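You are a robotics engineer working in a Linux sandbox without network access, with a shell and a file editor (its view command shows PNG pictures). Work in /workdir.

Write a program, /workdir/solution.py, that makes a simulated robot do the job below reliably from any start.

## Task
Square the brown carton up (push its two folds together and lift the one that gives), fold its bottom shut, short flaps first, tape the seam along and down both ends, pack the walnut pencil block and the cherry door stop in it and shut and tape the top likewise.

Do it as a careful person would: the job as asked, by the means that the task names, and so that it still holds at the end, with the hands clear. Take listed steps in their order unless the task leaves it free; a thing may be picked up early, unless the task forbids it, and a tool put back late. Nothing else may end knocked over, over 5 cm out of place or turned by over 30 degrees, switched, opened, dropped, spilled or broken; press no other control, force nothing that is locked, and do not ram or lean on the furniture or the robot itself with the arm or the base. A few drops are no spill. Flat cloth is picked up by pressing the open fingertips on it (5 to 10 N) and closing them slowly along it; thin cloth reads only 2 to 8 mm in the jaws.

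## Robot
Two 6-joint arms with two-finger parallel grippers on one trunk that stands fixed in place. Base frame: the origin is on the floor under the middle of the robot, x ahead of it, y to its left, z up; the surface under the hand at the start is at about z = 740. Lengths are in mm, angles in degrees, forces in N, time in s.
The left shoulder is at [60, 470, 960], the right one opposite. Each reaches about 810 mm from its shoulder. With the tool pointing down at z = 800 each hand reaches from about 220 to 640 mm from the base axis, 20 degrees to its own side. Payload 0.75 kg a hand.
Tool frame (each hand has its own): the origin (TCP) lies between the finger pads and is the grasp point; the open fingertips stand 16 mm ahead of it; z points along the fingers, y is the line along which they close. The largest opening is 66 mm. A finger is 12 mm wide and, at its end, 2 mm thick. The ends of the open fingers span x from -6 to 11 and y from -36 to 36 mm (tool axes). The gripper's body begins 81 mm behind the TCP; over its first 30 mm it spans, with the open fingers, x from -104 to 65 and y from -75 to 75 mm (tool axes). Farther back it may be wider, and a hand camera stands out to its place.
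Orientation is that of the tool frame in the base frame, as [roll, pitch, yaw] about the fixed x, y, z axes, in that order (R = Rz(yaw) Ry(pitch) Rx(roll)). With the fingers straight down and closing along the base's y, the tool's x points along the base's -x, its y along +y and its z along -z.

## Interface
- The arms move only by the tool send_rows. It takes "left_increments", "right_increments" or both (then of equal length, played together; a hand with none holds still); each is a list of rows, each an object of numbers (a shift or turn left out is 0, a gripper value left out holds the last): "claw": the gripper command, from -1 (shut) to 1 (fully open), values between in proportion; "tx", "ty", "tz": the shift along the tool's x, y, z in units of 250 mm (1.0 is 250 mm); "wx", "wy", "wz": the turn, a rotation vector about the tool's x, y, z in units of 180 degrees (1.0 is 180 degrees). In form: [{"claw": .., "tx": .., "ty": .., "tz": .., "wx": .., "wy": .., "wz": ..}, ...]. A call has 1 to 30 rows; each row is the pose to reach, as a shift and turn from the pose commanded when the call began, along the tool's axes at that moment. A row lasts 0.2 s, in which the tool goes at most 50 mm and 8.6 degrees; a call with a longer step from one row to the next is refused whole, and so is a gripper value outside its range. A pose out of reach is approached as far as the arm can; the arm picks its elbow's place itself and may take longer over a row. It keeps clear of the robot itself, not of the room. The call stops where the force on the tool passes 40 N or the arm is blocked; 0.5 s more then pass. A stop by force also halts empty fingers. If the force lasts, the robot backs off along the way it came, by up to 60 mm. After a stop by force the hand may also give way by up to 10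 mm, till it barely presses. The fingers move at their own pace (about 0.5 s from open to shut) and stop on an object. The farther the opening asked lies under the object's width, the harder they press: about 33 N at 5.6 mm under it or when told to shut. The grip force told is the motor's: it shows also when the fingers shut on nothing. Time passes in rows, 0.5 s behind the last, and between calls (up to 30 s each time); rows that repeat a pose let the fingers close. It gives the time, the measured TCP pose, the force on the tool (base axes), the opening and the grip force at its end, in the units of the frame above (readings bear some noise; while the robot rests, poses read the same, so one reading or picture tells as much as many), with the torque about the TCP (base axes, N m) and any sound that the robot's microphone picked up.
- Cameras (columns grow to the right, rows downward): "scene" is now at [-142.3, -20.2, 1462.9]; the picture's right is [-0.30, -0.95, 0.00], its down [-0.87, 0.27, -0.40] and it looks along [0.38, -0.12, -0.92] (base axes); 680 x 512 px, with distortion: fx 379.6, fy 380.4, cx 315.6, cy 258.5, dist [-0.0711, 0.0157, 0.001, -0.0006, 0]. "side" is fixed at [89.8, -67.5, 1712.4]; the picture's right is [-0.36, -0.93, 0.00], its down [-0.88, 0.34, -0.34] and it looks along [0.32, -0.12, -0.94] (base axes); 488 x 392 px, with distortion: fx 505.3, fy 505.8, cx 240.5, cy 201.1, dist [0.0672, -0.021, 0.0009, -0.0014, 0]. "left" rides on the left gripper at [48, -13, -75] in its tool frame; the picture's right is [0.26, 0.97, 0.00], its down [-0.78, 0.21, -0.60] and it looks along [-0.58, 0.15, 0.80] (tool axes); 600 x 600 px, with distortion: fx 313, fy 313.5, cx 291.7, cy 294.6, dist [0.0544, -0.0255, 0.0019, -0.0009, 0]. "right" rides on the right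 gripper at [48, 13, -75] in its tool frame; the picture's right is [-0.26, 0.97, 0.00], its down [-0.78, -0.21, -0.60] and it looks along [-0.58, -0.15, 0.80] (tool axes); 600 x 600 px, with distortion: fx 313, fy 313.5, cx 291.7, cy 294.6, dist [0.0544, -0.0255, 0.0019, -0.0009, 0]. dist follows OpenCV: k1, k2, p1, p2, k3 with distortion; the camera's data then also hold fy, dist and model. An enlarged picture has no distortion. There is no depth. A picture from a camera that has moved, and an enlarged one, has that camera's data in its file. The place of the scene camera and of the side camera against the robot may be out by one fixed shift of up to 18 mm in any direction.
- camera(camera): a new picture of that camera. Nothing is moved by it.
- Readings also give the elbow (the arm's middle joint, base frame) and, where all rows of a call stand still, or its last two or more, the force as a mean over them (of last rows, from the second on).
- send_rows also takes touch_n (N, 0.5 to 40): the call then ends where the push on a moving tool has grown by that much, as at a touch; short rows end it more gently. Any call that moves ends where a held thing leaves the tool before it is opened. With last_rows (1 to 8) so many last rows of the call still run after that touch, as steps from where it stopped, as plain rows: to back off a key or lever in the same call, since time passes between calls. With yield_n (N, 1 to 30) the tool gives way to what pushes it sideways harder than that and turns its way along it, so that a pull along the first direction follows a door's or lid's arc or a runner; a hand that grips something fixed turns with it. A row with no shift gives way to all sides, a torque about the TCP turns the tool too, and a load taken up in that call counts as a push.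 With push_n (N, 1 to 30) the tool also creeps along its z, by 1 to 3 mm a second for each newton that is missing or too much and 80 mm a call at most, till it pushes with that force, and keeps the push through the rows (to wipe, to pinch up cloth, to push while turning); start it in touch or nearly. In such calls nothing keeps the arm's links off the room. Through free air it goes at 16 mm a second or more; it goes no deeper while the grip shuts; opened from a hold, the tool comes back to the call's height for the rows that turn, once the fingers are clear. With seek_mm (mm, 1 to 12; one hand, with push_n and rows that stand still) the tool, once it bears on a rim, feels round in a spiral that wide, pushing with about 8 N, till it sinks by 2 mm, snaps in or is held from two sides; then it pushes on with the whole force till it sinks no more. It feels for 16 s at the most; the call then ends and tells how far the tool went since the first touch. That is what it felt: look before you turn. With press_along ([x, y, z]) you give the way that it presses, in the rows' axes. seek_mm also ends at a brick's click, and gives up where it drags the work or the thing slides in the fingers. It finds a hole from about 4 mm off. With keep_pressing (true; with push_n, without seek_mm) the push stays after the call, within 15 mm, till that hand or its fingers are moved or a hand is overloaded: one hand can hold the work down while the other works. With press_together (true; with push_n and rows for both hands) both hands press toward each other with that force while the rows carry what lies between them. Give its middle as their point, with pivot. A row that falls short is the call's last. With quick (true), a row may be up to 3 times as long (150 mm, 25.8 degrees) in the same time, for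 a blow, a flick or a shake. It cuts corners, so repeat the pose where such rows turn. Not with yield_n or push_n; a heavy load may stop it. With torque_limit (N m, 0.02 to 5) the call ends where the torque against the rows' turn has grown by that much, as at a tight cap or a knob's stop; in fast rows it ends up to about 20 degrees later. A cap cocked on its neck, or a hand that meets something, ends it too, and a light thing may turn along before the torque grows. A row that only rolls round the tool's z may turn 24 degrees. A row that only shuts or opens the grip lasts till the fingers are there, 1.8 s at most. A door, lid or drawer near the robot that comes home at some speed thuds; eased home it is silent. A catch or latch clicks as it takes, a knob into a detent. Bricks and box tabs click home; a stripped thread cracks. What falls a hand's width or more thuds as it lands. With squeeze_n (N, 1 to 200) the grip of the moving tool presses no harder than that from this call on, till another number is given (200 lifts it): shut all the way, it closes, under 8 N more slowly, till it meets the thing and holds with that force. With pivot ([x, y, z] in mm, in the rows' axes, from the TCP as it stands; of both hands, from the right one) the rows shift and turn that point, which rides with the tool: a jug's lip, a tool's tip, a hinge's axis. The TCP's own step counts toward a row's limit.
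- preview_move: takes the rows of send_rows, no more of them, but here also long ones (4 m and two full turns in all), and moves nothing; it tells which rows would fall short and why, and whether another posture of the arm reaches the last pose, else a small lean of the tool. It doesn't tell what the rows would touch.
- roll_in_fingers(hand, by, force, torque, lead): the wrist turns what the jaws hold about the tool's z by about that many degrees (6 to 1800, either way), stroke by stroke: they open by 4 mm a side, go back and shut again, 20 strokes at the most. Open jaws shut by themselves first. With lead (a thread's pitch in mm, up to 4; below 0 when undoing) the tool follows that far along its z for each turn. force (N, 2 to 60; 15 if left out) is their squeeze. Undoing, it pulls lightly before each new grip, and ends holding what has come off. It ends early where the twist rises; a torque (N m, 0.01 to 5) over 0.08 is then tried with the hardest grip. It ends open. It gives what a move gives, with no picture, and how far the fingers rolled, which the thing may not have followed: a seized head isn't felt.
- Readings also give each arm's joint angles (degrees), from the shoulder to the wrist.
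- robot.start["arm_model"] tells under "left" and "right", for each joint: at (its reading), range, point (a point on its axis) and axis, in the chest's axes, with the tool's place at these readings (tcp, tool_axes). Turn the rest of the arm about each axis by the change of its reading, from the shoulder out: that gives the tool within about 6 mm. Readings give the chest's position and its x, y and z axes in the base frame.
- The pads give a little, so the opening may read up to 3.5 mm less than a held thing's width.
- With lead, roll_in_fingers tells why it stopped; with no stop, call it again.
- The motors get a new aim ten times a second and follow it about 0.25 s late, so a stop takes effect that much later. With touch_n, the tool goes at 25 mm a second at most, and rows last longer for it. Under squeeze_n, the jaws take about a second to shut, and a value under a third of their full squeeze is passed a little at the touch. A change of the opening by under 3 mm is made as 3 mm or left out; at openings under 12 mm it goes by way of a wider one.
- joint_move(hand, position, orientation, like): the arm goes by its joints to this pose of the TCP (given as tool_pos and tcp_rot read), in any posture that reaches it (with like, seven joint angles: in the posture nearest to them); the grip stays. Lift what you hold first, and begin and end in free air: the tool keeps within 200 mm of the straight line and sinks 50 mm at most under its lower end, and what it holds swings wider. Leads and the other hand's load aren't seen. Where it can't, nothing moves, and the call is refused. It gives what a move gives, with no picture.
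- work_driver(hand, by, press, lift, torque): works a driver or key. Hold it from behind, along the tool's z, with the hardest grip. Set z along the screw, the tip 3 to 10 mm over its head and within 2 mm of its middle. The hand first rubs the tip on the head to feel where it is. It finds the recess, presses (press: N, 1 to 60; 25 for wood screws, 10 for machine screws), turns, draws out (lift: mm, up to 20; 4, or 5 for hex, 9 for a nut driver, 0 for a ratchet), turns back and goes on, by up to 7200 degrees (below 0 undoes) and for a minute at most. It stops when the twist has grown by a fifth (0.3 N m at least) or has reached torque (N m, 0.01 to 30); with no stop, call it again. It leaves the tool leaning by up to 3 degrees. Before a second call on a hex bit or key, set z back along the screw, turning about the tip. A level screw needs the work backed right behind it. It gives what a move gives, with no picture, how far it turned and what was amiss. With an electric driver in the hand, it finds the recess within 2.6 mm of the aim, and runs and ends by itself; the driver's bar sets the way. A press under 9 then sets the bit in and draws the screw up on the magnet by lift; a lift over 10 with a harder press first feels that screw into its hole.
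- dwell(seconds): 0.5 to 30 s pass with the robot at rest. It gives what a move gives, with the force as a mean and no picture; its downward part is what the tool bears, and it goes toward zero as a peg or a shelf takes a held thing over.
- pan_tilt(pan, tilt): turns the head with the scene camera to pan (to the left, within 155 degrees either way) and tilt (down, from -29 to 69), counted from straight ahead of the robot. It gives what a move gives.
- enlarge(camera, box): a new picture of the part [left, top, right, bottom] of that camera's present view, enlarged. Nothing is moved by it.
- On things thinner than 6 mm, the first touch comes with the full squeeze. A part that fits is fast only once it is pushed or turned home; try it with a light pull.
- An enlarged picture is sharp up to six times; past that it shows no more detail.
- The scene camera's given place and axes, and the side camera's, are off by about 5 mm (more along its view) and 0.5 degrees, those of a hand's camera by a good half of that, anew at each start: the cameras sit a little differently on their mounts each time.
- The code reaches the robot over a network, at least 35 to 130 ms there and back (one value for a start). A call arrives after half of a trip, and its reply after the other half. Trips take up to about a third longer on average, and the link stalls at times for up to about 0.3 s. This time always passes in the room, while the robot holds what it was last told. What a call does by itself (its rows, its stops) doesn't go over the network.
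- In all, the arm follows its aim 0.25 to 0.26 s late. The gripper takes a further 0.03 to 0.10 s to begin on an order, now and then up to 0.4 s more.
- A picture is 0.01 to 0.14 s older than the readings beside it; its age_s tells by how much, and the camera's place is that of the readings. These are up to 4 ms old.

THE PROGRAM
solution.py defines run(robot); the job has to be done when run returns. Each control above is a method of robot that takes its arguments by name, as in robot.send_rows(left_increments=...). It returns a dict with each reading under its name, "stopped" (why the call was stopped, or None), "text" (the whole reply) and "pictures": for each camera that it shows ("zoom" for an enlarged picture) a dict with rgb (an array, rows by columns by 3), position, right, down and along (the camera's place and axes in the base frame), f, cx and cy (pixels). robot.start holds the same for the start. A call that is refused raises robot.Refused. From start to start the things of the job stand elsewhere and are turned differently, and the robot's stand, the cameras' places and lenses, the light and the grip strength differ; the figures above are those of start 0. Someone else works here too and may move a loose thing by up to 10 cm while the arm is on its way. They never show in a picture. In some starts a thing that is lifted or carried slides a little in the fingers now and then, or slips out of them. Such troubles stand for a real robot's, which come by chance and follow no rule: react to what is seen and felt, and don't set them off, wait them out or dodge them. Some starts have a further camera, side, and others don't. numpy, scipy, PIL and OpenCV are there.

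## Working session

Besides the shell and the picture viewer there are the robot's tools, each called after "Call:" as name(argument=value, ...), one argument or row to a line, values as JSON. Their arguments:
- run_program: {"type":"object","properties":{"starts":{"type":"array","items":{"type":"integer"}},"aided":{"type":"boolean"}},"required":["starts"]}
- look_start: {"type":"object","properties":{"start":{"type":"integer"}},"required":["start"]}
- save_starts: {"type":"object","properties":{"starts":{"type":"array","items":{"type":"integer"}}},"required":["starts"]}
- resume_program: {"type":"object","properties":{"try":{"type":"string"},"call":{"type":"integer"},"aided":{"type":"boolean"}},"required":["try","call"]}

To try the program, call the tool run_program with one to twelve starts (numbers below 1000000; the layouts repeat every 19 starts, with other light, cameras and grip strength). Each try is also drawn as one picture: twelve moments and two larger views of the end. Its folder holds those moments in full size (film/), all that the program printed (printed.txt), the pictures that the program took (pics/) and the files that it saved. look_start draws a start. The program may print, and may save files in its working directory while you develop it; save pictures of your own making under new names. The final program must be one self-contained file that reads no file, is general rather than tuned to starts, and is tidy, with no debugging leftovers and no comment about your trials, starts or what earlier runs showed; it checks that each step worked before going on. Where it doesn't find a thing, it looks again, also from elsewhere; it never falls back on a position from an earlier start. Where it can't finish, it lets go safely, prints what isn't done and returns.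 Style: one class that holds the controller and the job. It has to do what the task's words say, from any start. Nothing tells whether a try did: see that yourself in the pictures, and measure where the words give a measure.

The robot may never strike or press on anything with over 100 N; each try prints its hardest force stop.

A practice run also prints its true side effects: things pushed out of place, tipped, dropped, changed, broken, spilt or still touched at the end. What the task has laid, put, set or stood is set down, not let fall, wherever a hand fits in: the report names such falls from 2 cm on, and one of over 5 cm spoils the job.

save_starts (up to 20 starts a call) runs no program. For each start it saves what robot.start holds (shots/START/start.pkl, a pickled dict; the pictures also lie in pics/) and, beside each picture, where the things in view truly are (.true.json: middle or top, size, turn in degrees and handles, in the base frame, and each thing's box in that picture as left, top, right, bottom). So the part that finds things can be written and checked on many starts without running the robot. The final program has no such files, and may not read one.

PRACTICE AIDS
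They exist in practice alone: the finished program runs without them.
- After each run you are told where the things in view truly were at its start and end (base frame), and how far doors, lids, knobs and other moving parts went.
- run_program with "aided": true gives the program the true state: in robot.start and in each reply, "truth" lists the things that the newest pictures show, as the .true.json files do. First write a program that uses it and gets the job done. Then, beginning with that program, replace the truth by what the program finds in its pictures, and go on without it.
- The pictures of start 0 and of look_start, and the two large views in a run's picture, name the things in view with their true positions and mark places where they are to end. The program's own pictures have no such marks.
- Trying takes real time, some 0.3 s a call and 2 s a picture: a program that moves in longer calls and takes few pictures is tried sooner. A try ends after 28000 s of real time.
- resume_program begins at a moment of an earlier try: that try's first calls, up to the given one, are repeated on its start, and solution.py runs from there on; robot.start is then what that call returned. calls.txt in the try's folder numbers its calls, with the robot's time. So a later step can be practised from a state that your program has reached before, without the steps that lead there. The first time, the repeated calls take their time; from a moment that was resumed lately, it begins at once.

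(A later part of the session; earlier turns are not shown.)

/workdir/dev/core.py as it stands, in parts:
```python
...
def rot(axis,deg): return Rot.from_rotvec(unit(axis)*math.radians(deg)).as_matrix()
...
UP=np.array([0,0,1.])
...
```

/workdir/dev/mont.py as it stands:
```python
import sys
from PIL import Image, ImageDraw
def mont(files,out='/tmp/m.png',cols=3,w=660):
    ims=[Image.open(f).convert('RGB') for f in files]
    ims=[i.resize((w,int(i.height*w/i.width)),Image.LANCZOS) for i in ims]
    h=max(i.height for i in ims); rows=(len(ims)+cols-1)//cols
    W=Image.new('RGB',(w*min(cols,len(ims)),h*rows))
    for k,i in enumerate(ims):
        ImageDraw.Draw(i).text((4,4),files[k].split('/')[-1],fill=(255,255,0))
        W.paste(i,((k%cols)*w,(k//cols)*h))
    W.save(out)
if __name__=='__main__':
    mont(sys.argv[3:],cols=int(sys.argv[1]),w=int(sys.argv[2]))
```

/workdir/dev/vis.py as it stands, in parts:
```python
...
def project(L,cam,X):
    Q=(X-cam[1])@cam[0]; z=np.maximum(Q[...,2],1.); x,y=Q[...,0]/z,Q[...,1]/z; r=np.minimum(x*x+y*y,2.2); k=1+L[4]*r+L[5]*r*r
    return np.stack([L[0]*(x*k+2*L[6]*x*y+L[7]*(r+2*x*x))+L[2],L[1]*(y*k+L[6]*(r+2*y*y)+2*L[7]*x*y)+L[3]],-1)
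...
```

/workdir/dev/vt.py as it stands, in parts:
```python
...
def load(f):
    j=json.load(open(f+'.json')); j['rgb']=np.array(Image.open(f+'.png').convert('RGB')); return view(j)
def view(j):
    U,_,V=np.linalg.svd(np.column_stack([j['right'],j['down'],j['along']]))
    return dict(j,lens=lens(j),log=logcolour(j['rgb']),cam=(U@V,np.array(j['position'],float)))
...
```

View /tmp/m.png

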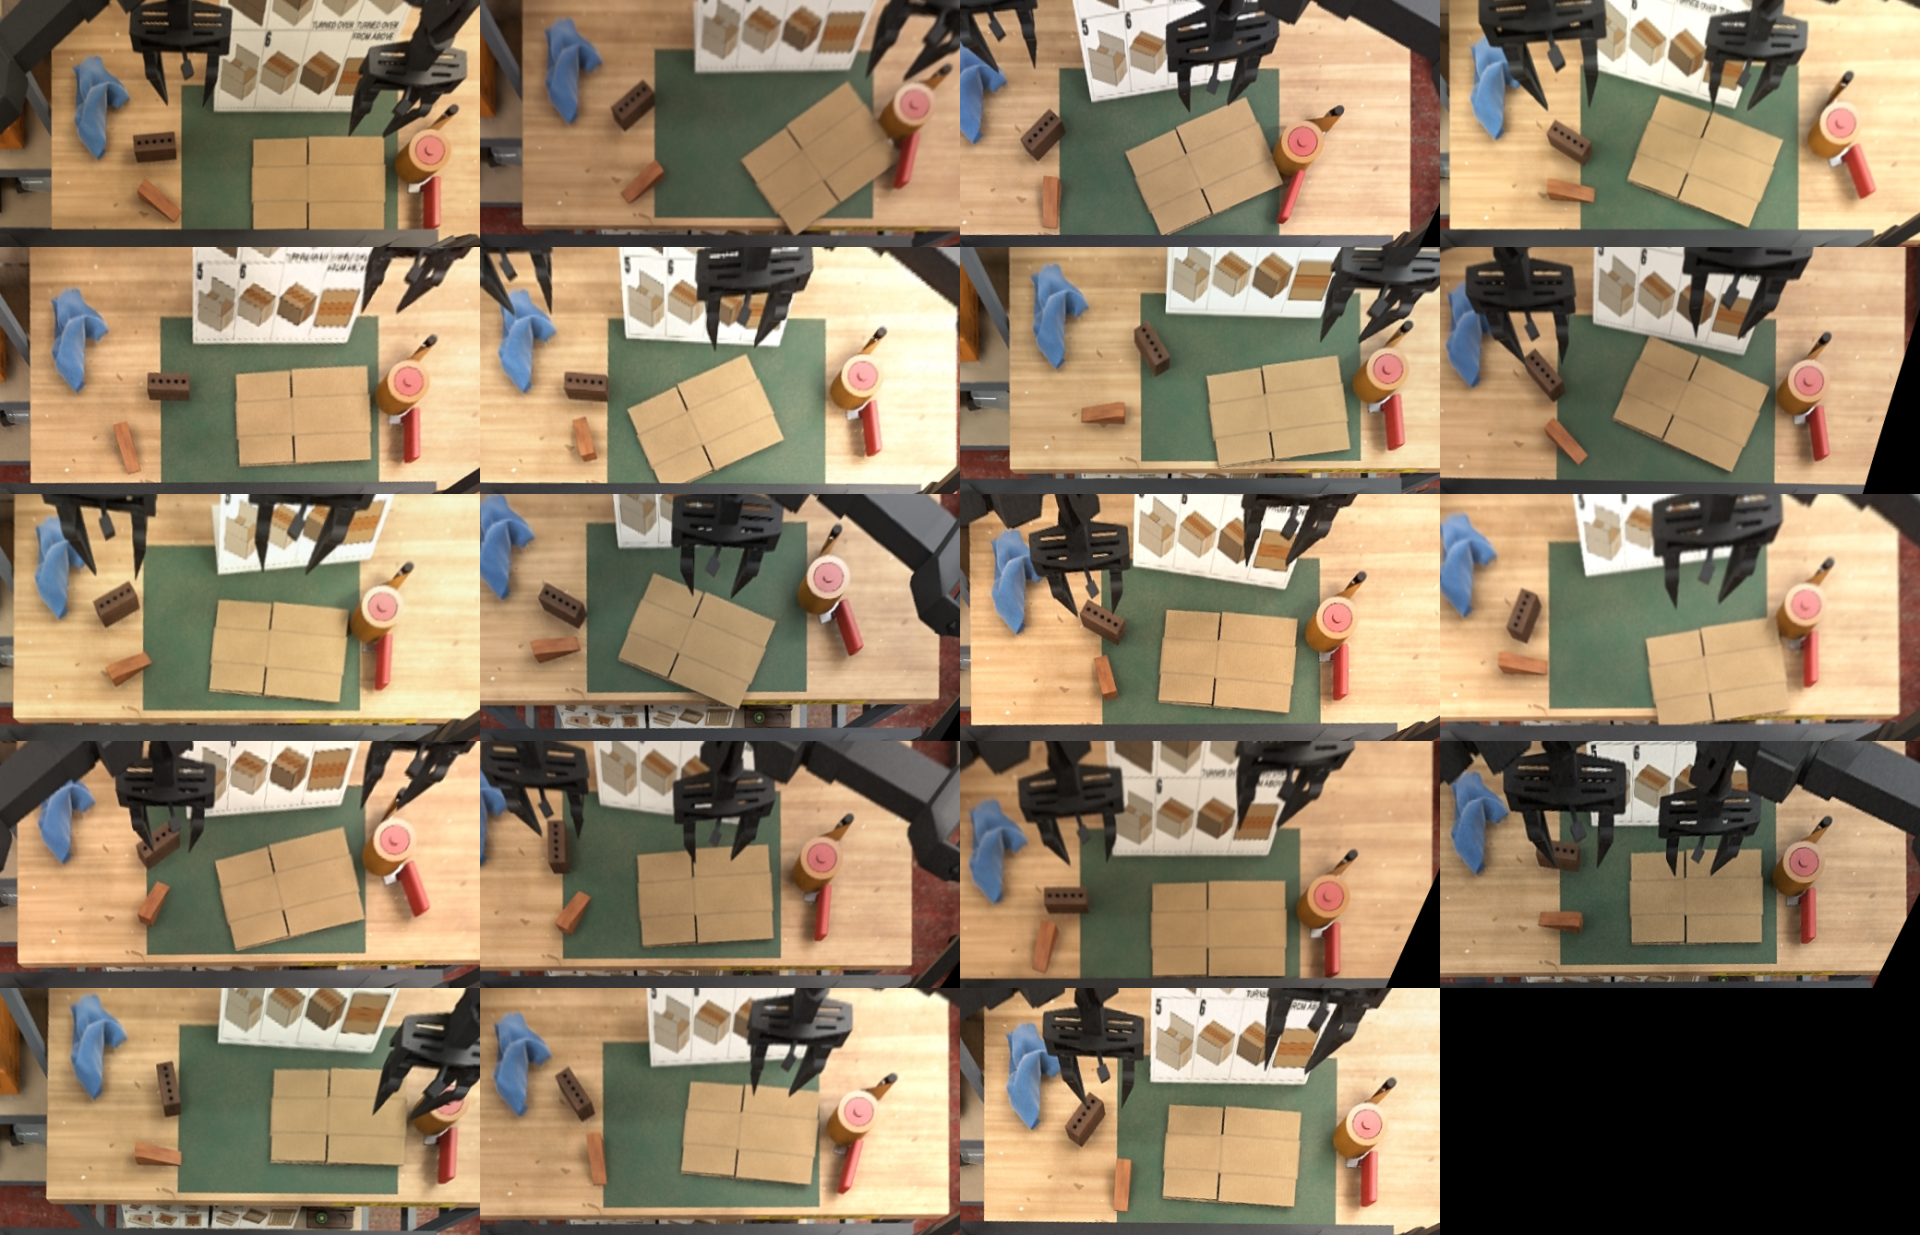

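```bash
cd /workdir/dev; cat > b2.py <<'E'
exec(open('/workdir/dev/vt.py').read())
np.set_printoptions(precision=2)
S={}
for n in range(19):
    r=pickle.load(open(f'/workdir/shots/{n}/start.pkl','rb'))
    for cam in('scene','side'):
        v=view(r['pictures'][cam]); T={t['name']:t for t in json.load(open(f'/workdir/shots/{n}/pics/000_{cam}.true.json'))['things']}
        def at(name,o,key):
            if name not in T: return
            t=T[name]; X=np.array(t.get('centre',t.get('top')))+rot(UP,t['yaw'])@o; uv=project(v['lens'],v['cam'],X).round().astype(int)
            if 2<uv[0]<v['log'].shape[1]-2 and 2<uv[1]<v['log'].shape[0]-2: S.setdefault(key,[]).append(v['log'][uv[1],uv[0]])
        at('brown carton',[0,0,8],'carton'); at('brown carton',[-160,0,0],'mat'); at('brown carton',[-450,-30,0],'table')
        at('walnut pencil block',[0,14,10],'block'); at('cherry door stop',[0,0,0],'wedge'); at('red tape gun',[-94,-17,17],'handle'); at('red tape gun',[20,30,28],'hub'); at('red tape gun',[-32,11,0],'rollside'); at('red tape gun',[65,11,25],'rolltop'); at('carton leaflet',[0,-90,-123],'leaflet')
for k,v in S.items(): print(k,len(v),*np.percentile(v,[10,50,90],axis=0).T)
E
python3 b2.py; ls ../runs/*/ -d | head -70 | tr '\n' ' '; ls ../runs/056_start15 ../runs/058_start15; ls ../runs/00[2-9]*/*.png | head -60 | tr '\n' ' '
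```

```text
carton 34 [4.78 5.01 5.16] [0.17 0.2  0.24] [0.29 0.34 0.37]
mat 34 [4.33 4.53 4.7 ] [-0.18 -0.15 -0.11] [0.17 0.21 0.26]
table 30 [4.19 5.02 5.28] [0.04 0.2  0.26] [-0.01  0.3   0.34]
block 38 [3.72 4.24 4.55] [0.2  0.27 0.37] [0.16 0.24 0.35]
wedge 38 [4.39 4.74 4.93] [0.36 0.44 0.49] [0.31 0.38 0.46]
handle 25 [4.51 5.04 5.22] [0.28 0.54 0.96] [0.06 0.13 0.22]
hub 26 [4.28 4.87 5.15] [0.27 0.55 0.99] [0.02 0.09 0.24]
rollside 26 [3.85 4.53 5.22] [0.03 0.35 0.84] [0.03 0.11 0.77]
rolltop 26 [4.3  5.07 5.27] [0.22 0.5  0.87] [0.03 0.11 0.43]
leaflet 24 [5.01 5.22 5.49] [0.01 0.04 0.07] [0.04 0.07 0.11]
../runs/002_start4/ ../runs/003_start14/ ../runs/004_start14/ ../runs/005_start14/ ../runs/006_start15/ ../runs/007_start15/ ../runs/008_start15/ ../runs/009_start14/ ../runs/010_start14/ ../runs/011_start14/ ../runs/012_start15/ ../runs/013_start15/ ../runs/014_start15/ ../runs/015_start15/ ../runs/016_start15/ ../runs/017_start15/ ../runs/018_start15/ ../runs/019_start15/ ../runs/020_start15/ ../runs/021_start15/ ../runs/022_start15/ ../runs/023_start15/ ../runs/024_start15/ ../runs/025_start15/ ../runs/026_start15/ ../runs/027_start15/ ../runs/028_start15/ ../runs/029_start15/ ../runs/030_start15/ ../runs/031_start15/ ../runs/032_start15/ ../runs/033_start15/ ../runs/034_start15/ ../runs/035_start15/ ../runs/036_start15/ ../runs/037_start15/ ../runs/038_start15/ ../runs/039_start15/ ../runs/040_start15/ ../runs/041_start15/ ../runs/042_start15/ ../runs/043_start15/ ../runs/044_start15/ ../runs/045_start15/ ../runs/046_start15/ ../runs/047_start15/ ../runs/048_start15/ ../runs/049_start15/ ../runs/050_start15/ ../runs/051_start6/ ../runs/052_start6/ ../runs/053_start15/ ../runs/054_start15/ ../runs/055_start15/ ../runs/056_start15/ ../runs/057_start15/ ../runs/058_start15/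 ../runs/059_start15/ ../runs/059_start3/ ../runs/056_start15:
a.json
a.png
b.json
b.png
c.json
c.png
calls.txt
film
film.png
inline.pkl
log.jsonl
pics
printed.txt
solution.py
turned.pkl

../runs/058_start15:
a.json
a.png
away.pkl
b.json
b.png
c.json
c.png
calls.txt
d.json
d.png
down.pkl
e.json
e.png
end.pkl
f.json
f.png
film
film.png
log.jsonl
pics
printed.txt
set.pkl
solution.py
../runs/002_start4/a_scene.png ../runs/002_start4/carton_zoom.png ../runs/002_start4/film.png ../runs/002_start4/gun_zoom.png ../runs/002_start4/leaf_zoom.png ../runs/003_start14/film.png ../runs/003_start14/g_all.png ../runs/003_start14/g_front.png ../runs/003_start14/g_left.png ../runs/003_start14/g_right.png ../runs/003_start14/g_right2.png ../runs/003_start14/g_top.png ../runs/004_start14/a.png ../runs/004_start14/b.png ../runs/004_start14/b_l.png ../runs/004_start14/b_r.png ../runs/004_start14/c_r.png ../runs/004_start14/d20.png ../runs/004_start14/d60.png ../runs/004_start14/film.png ../runs/005_start14/d25.png ../runs/005_start14/d55.png ../runs/005_start14/d85.png ../runs/005_start14/e.png ../runs/005_start14/film.png ../runs/006_start15/A1.png ../runs/006_start15/A2.png ../runs/006_start15/A3.png ../runs/006_start15/C1.png ../runs/006_start15/C2.png ../runs/006_start15/M.png ../runs/006_start15/film.png ../runs/007_start15/film.png ../runs/007_start15/mxview.png ../runs/007_start15/mxview_c.png ../runs/007_start15/mxview_h.png ../runs/007_start15/xview.png ../runs/007_start15/xview_c.png ../runs/007_start15/xview_h.png ../runs/007_start15/yview.png ../runs/007_start15/yview_c.png ../runs/007_start15/yview_h.png ../runs/008_start15/d20.png ../runs/008_start15/d40.png ../runs/008_start15/e.png ../runs/008_start15/film.png ../runs/008_start15/l20.png ../runs/008_start15/l40.png ../runs/008_start15/r20.png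 ../runs/008_start15/r40.png ../runs/009_start14/e.png ../runs/009_start14/film.png ../runs/009_start14/l.png ../runs/009_start14/r.png 
```

```bash
cd /workdir/runs; cat ../dev/m.sh; ../dev/m.sh 3 620 002_start4/gun_zoom 003_start14/g_top 003_start14/g_left 056_start15/a 056_start15/c 058_start15/d 2>&1 | tail -3; ls 003_start14 | tr '\n' ' '
```

```text
#!/bin/bash
# m.sh cols width names...  (latest run)
cd /workdir; R=$(ls -d runs/* | tail -1); c=$1; w=$2; shift 2; F=""
for n in "$@"; do [ -f $R/$n.png ] && F="$F $R/$n.png"; done
rm -f /tmp/m.png; echo $F; python3 dev/mont.py $c $w $F
  File "/workdir/dev/mont.py", line 6, in mont
    h=max(i.height for i in ims); rows=(len(ims)+cols-1)//cols
ValueError: max() iterable argument is empty
calls.txt film film.png g_all.json g_all.png g_front.json g_front.png g_left.json g_left.png g_right.json g_right.png g_right2.json g_right2.png g_top.json g_top.png pics printed.txt solution.py 
```

```bash
cd /workdir/runs; python3 ../dev/mont.py 3 620 002_start4/gun_zoom.png 003_start14/g_top.png 003_start14/g_left.png 056_start15/a.png 056_start15/c.png 058_start15/d.png
```

```text
(no output)
```

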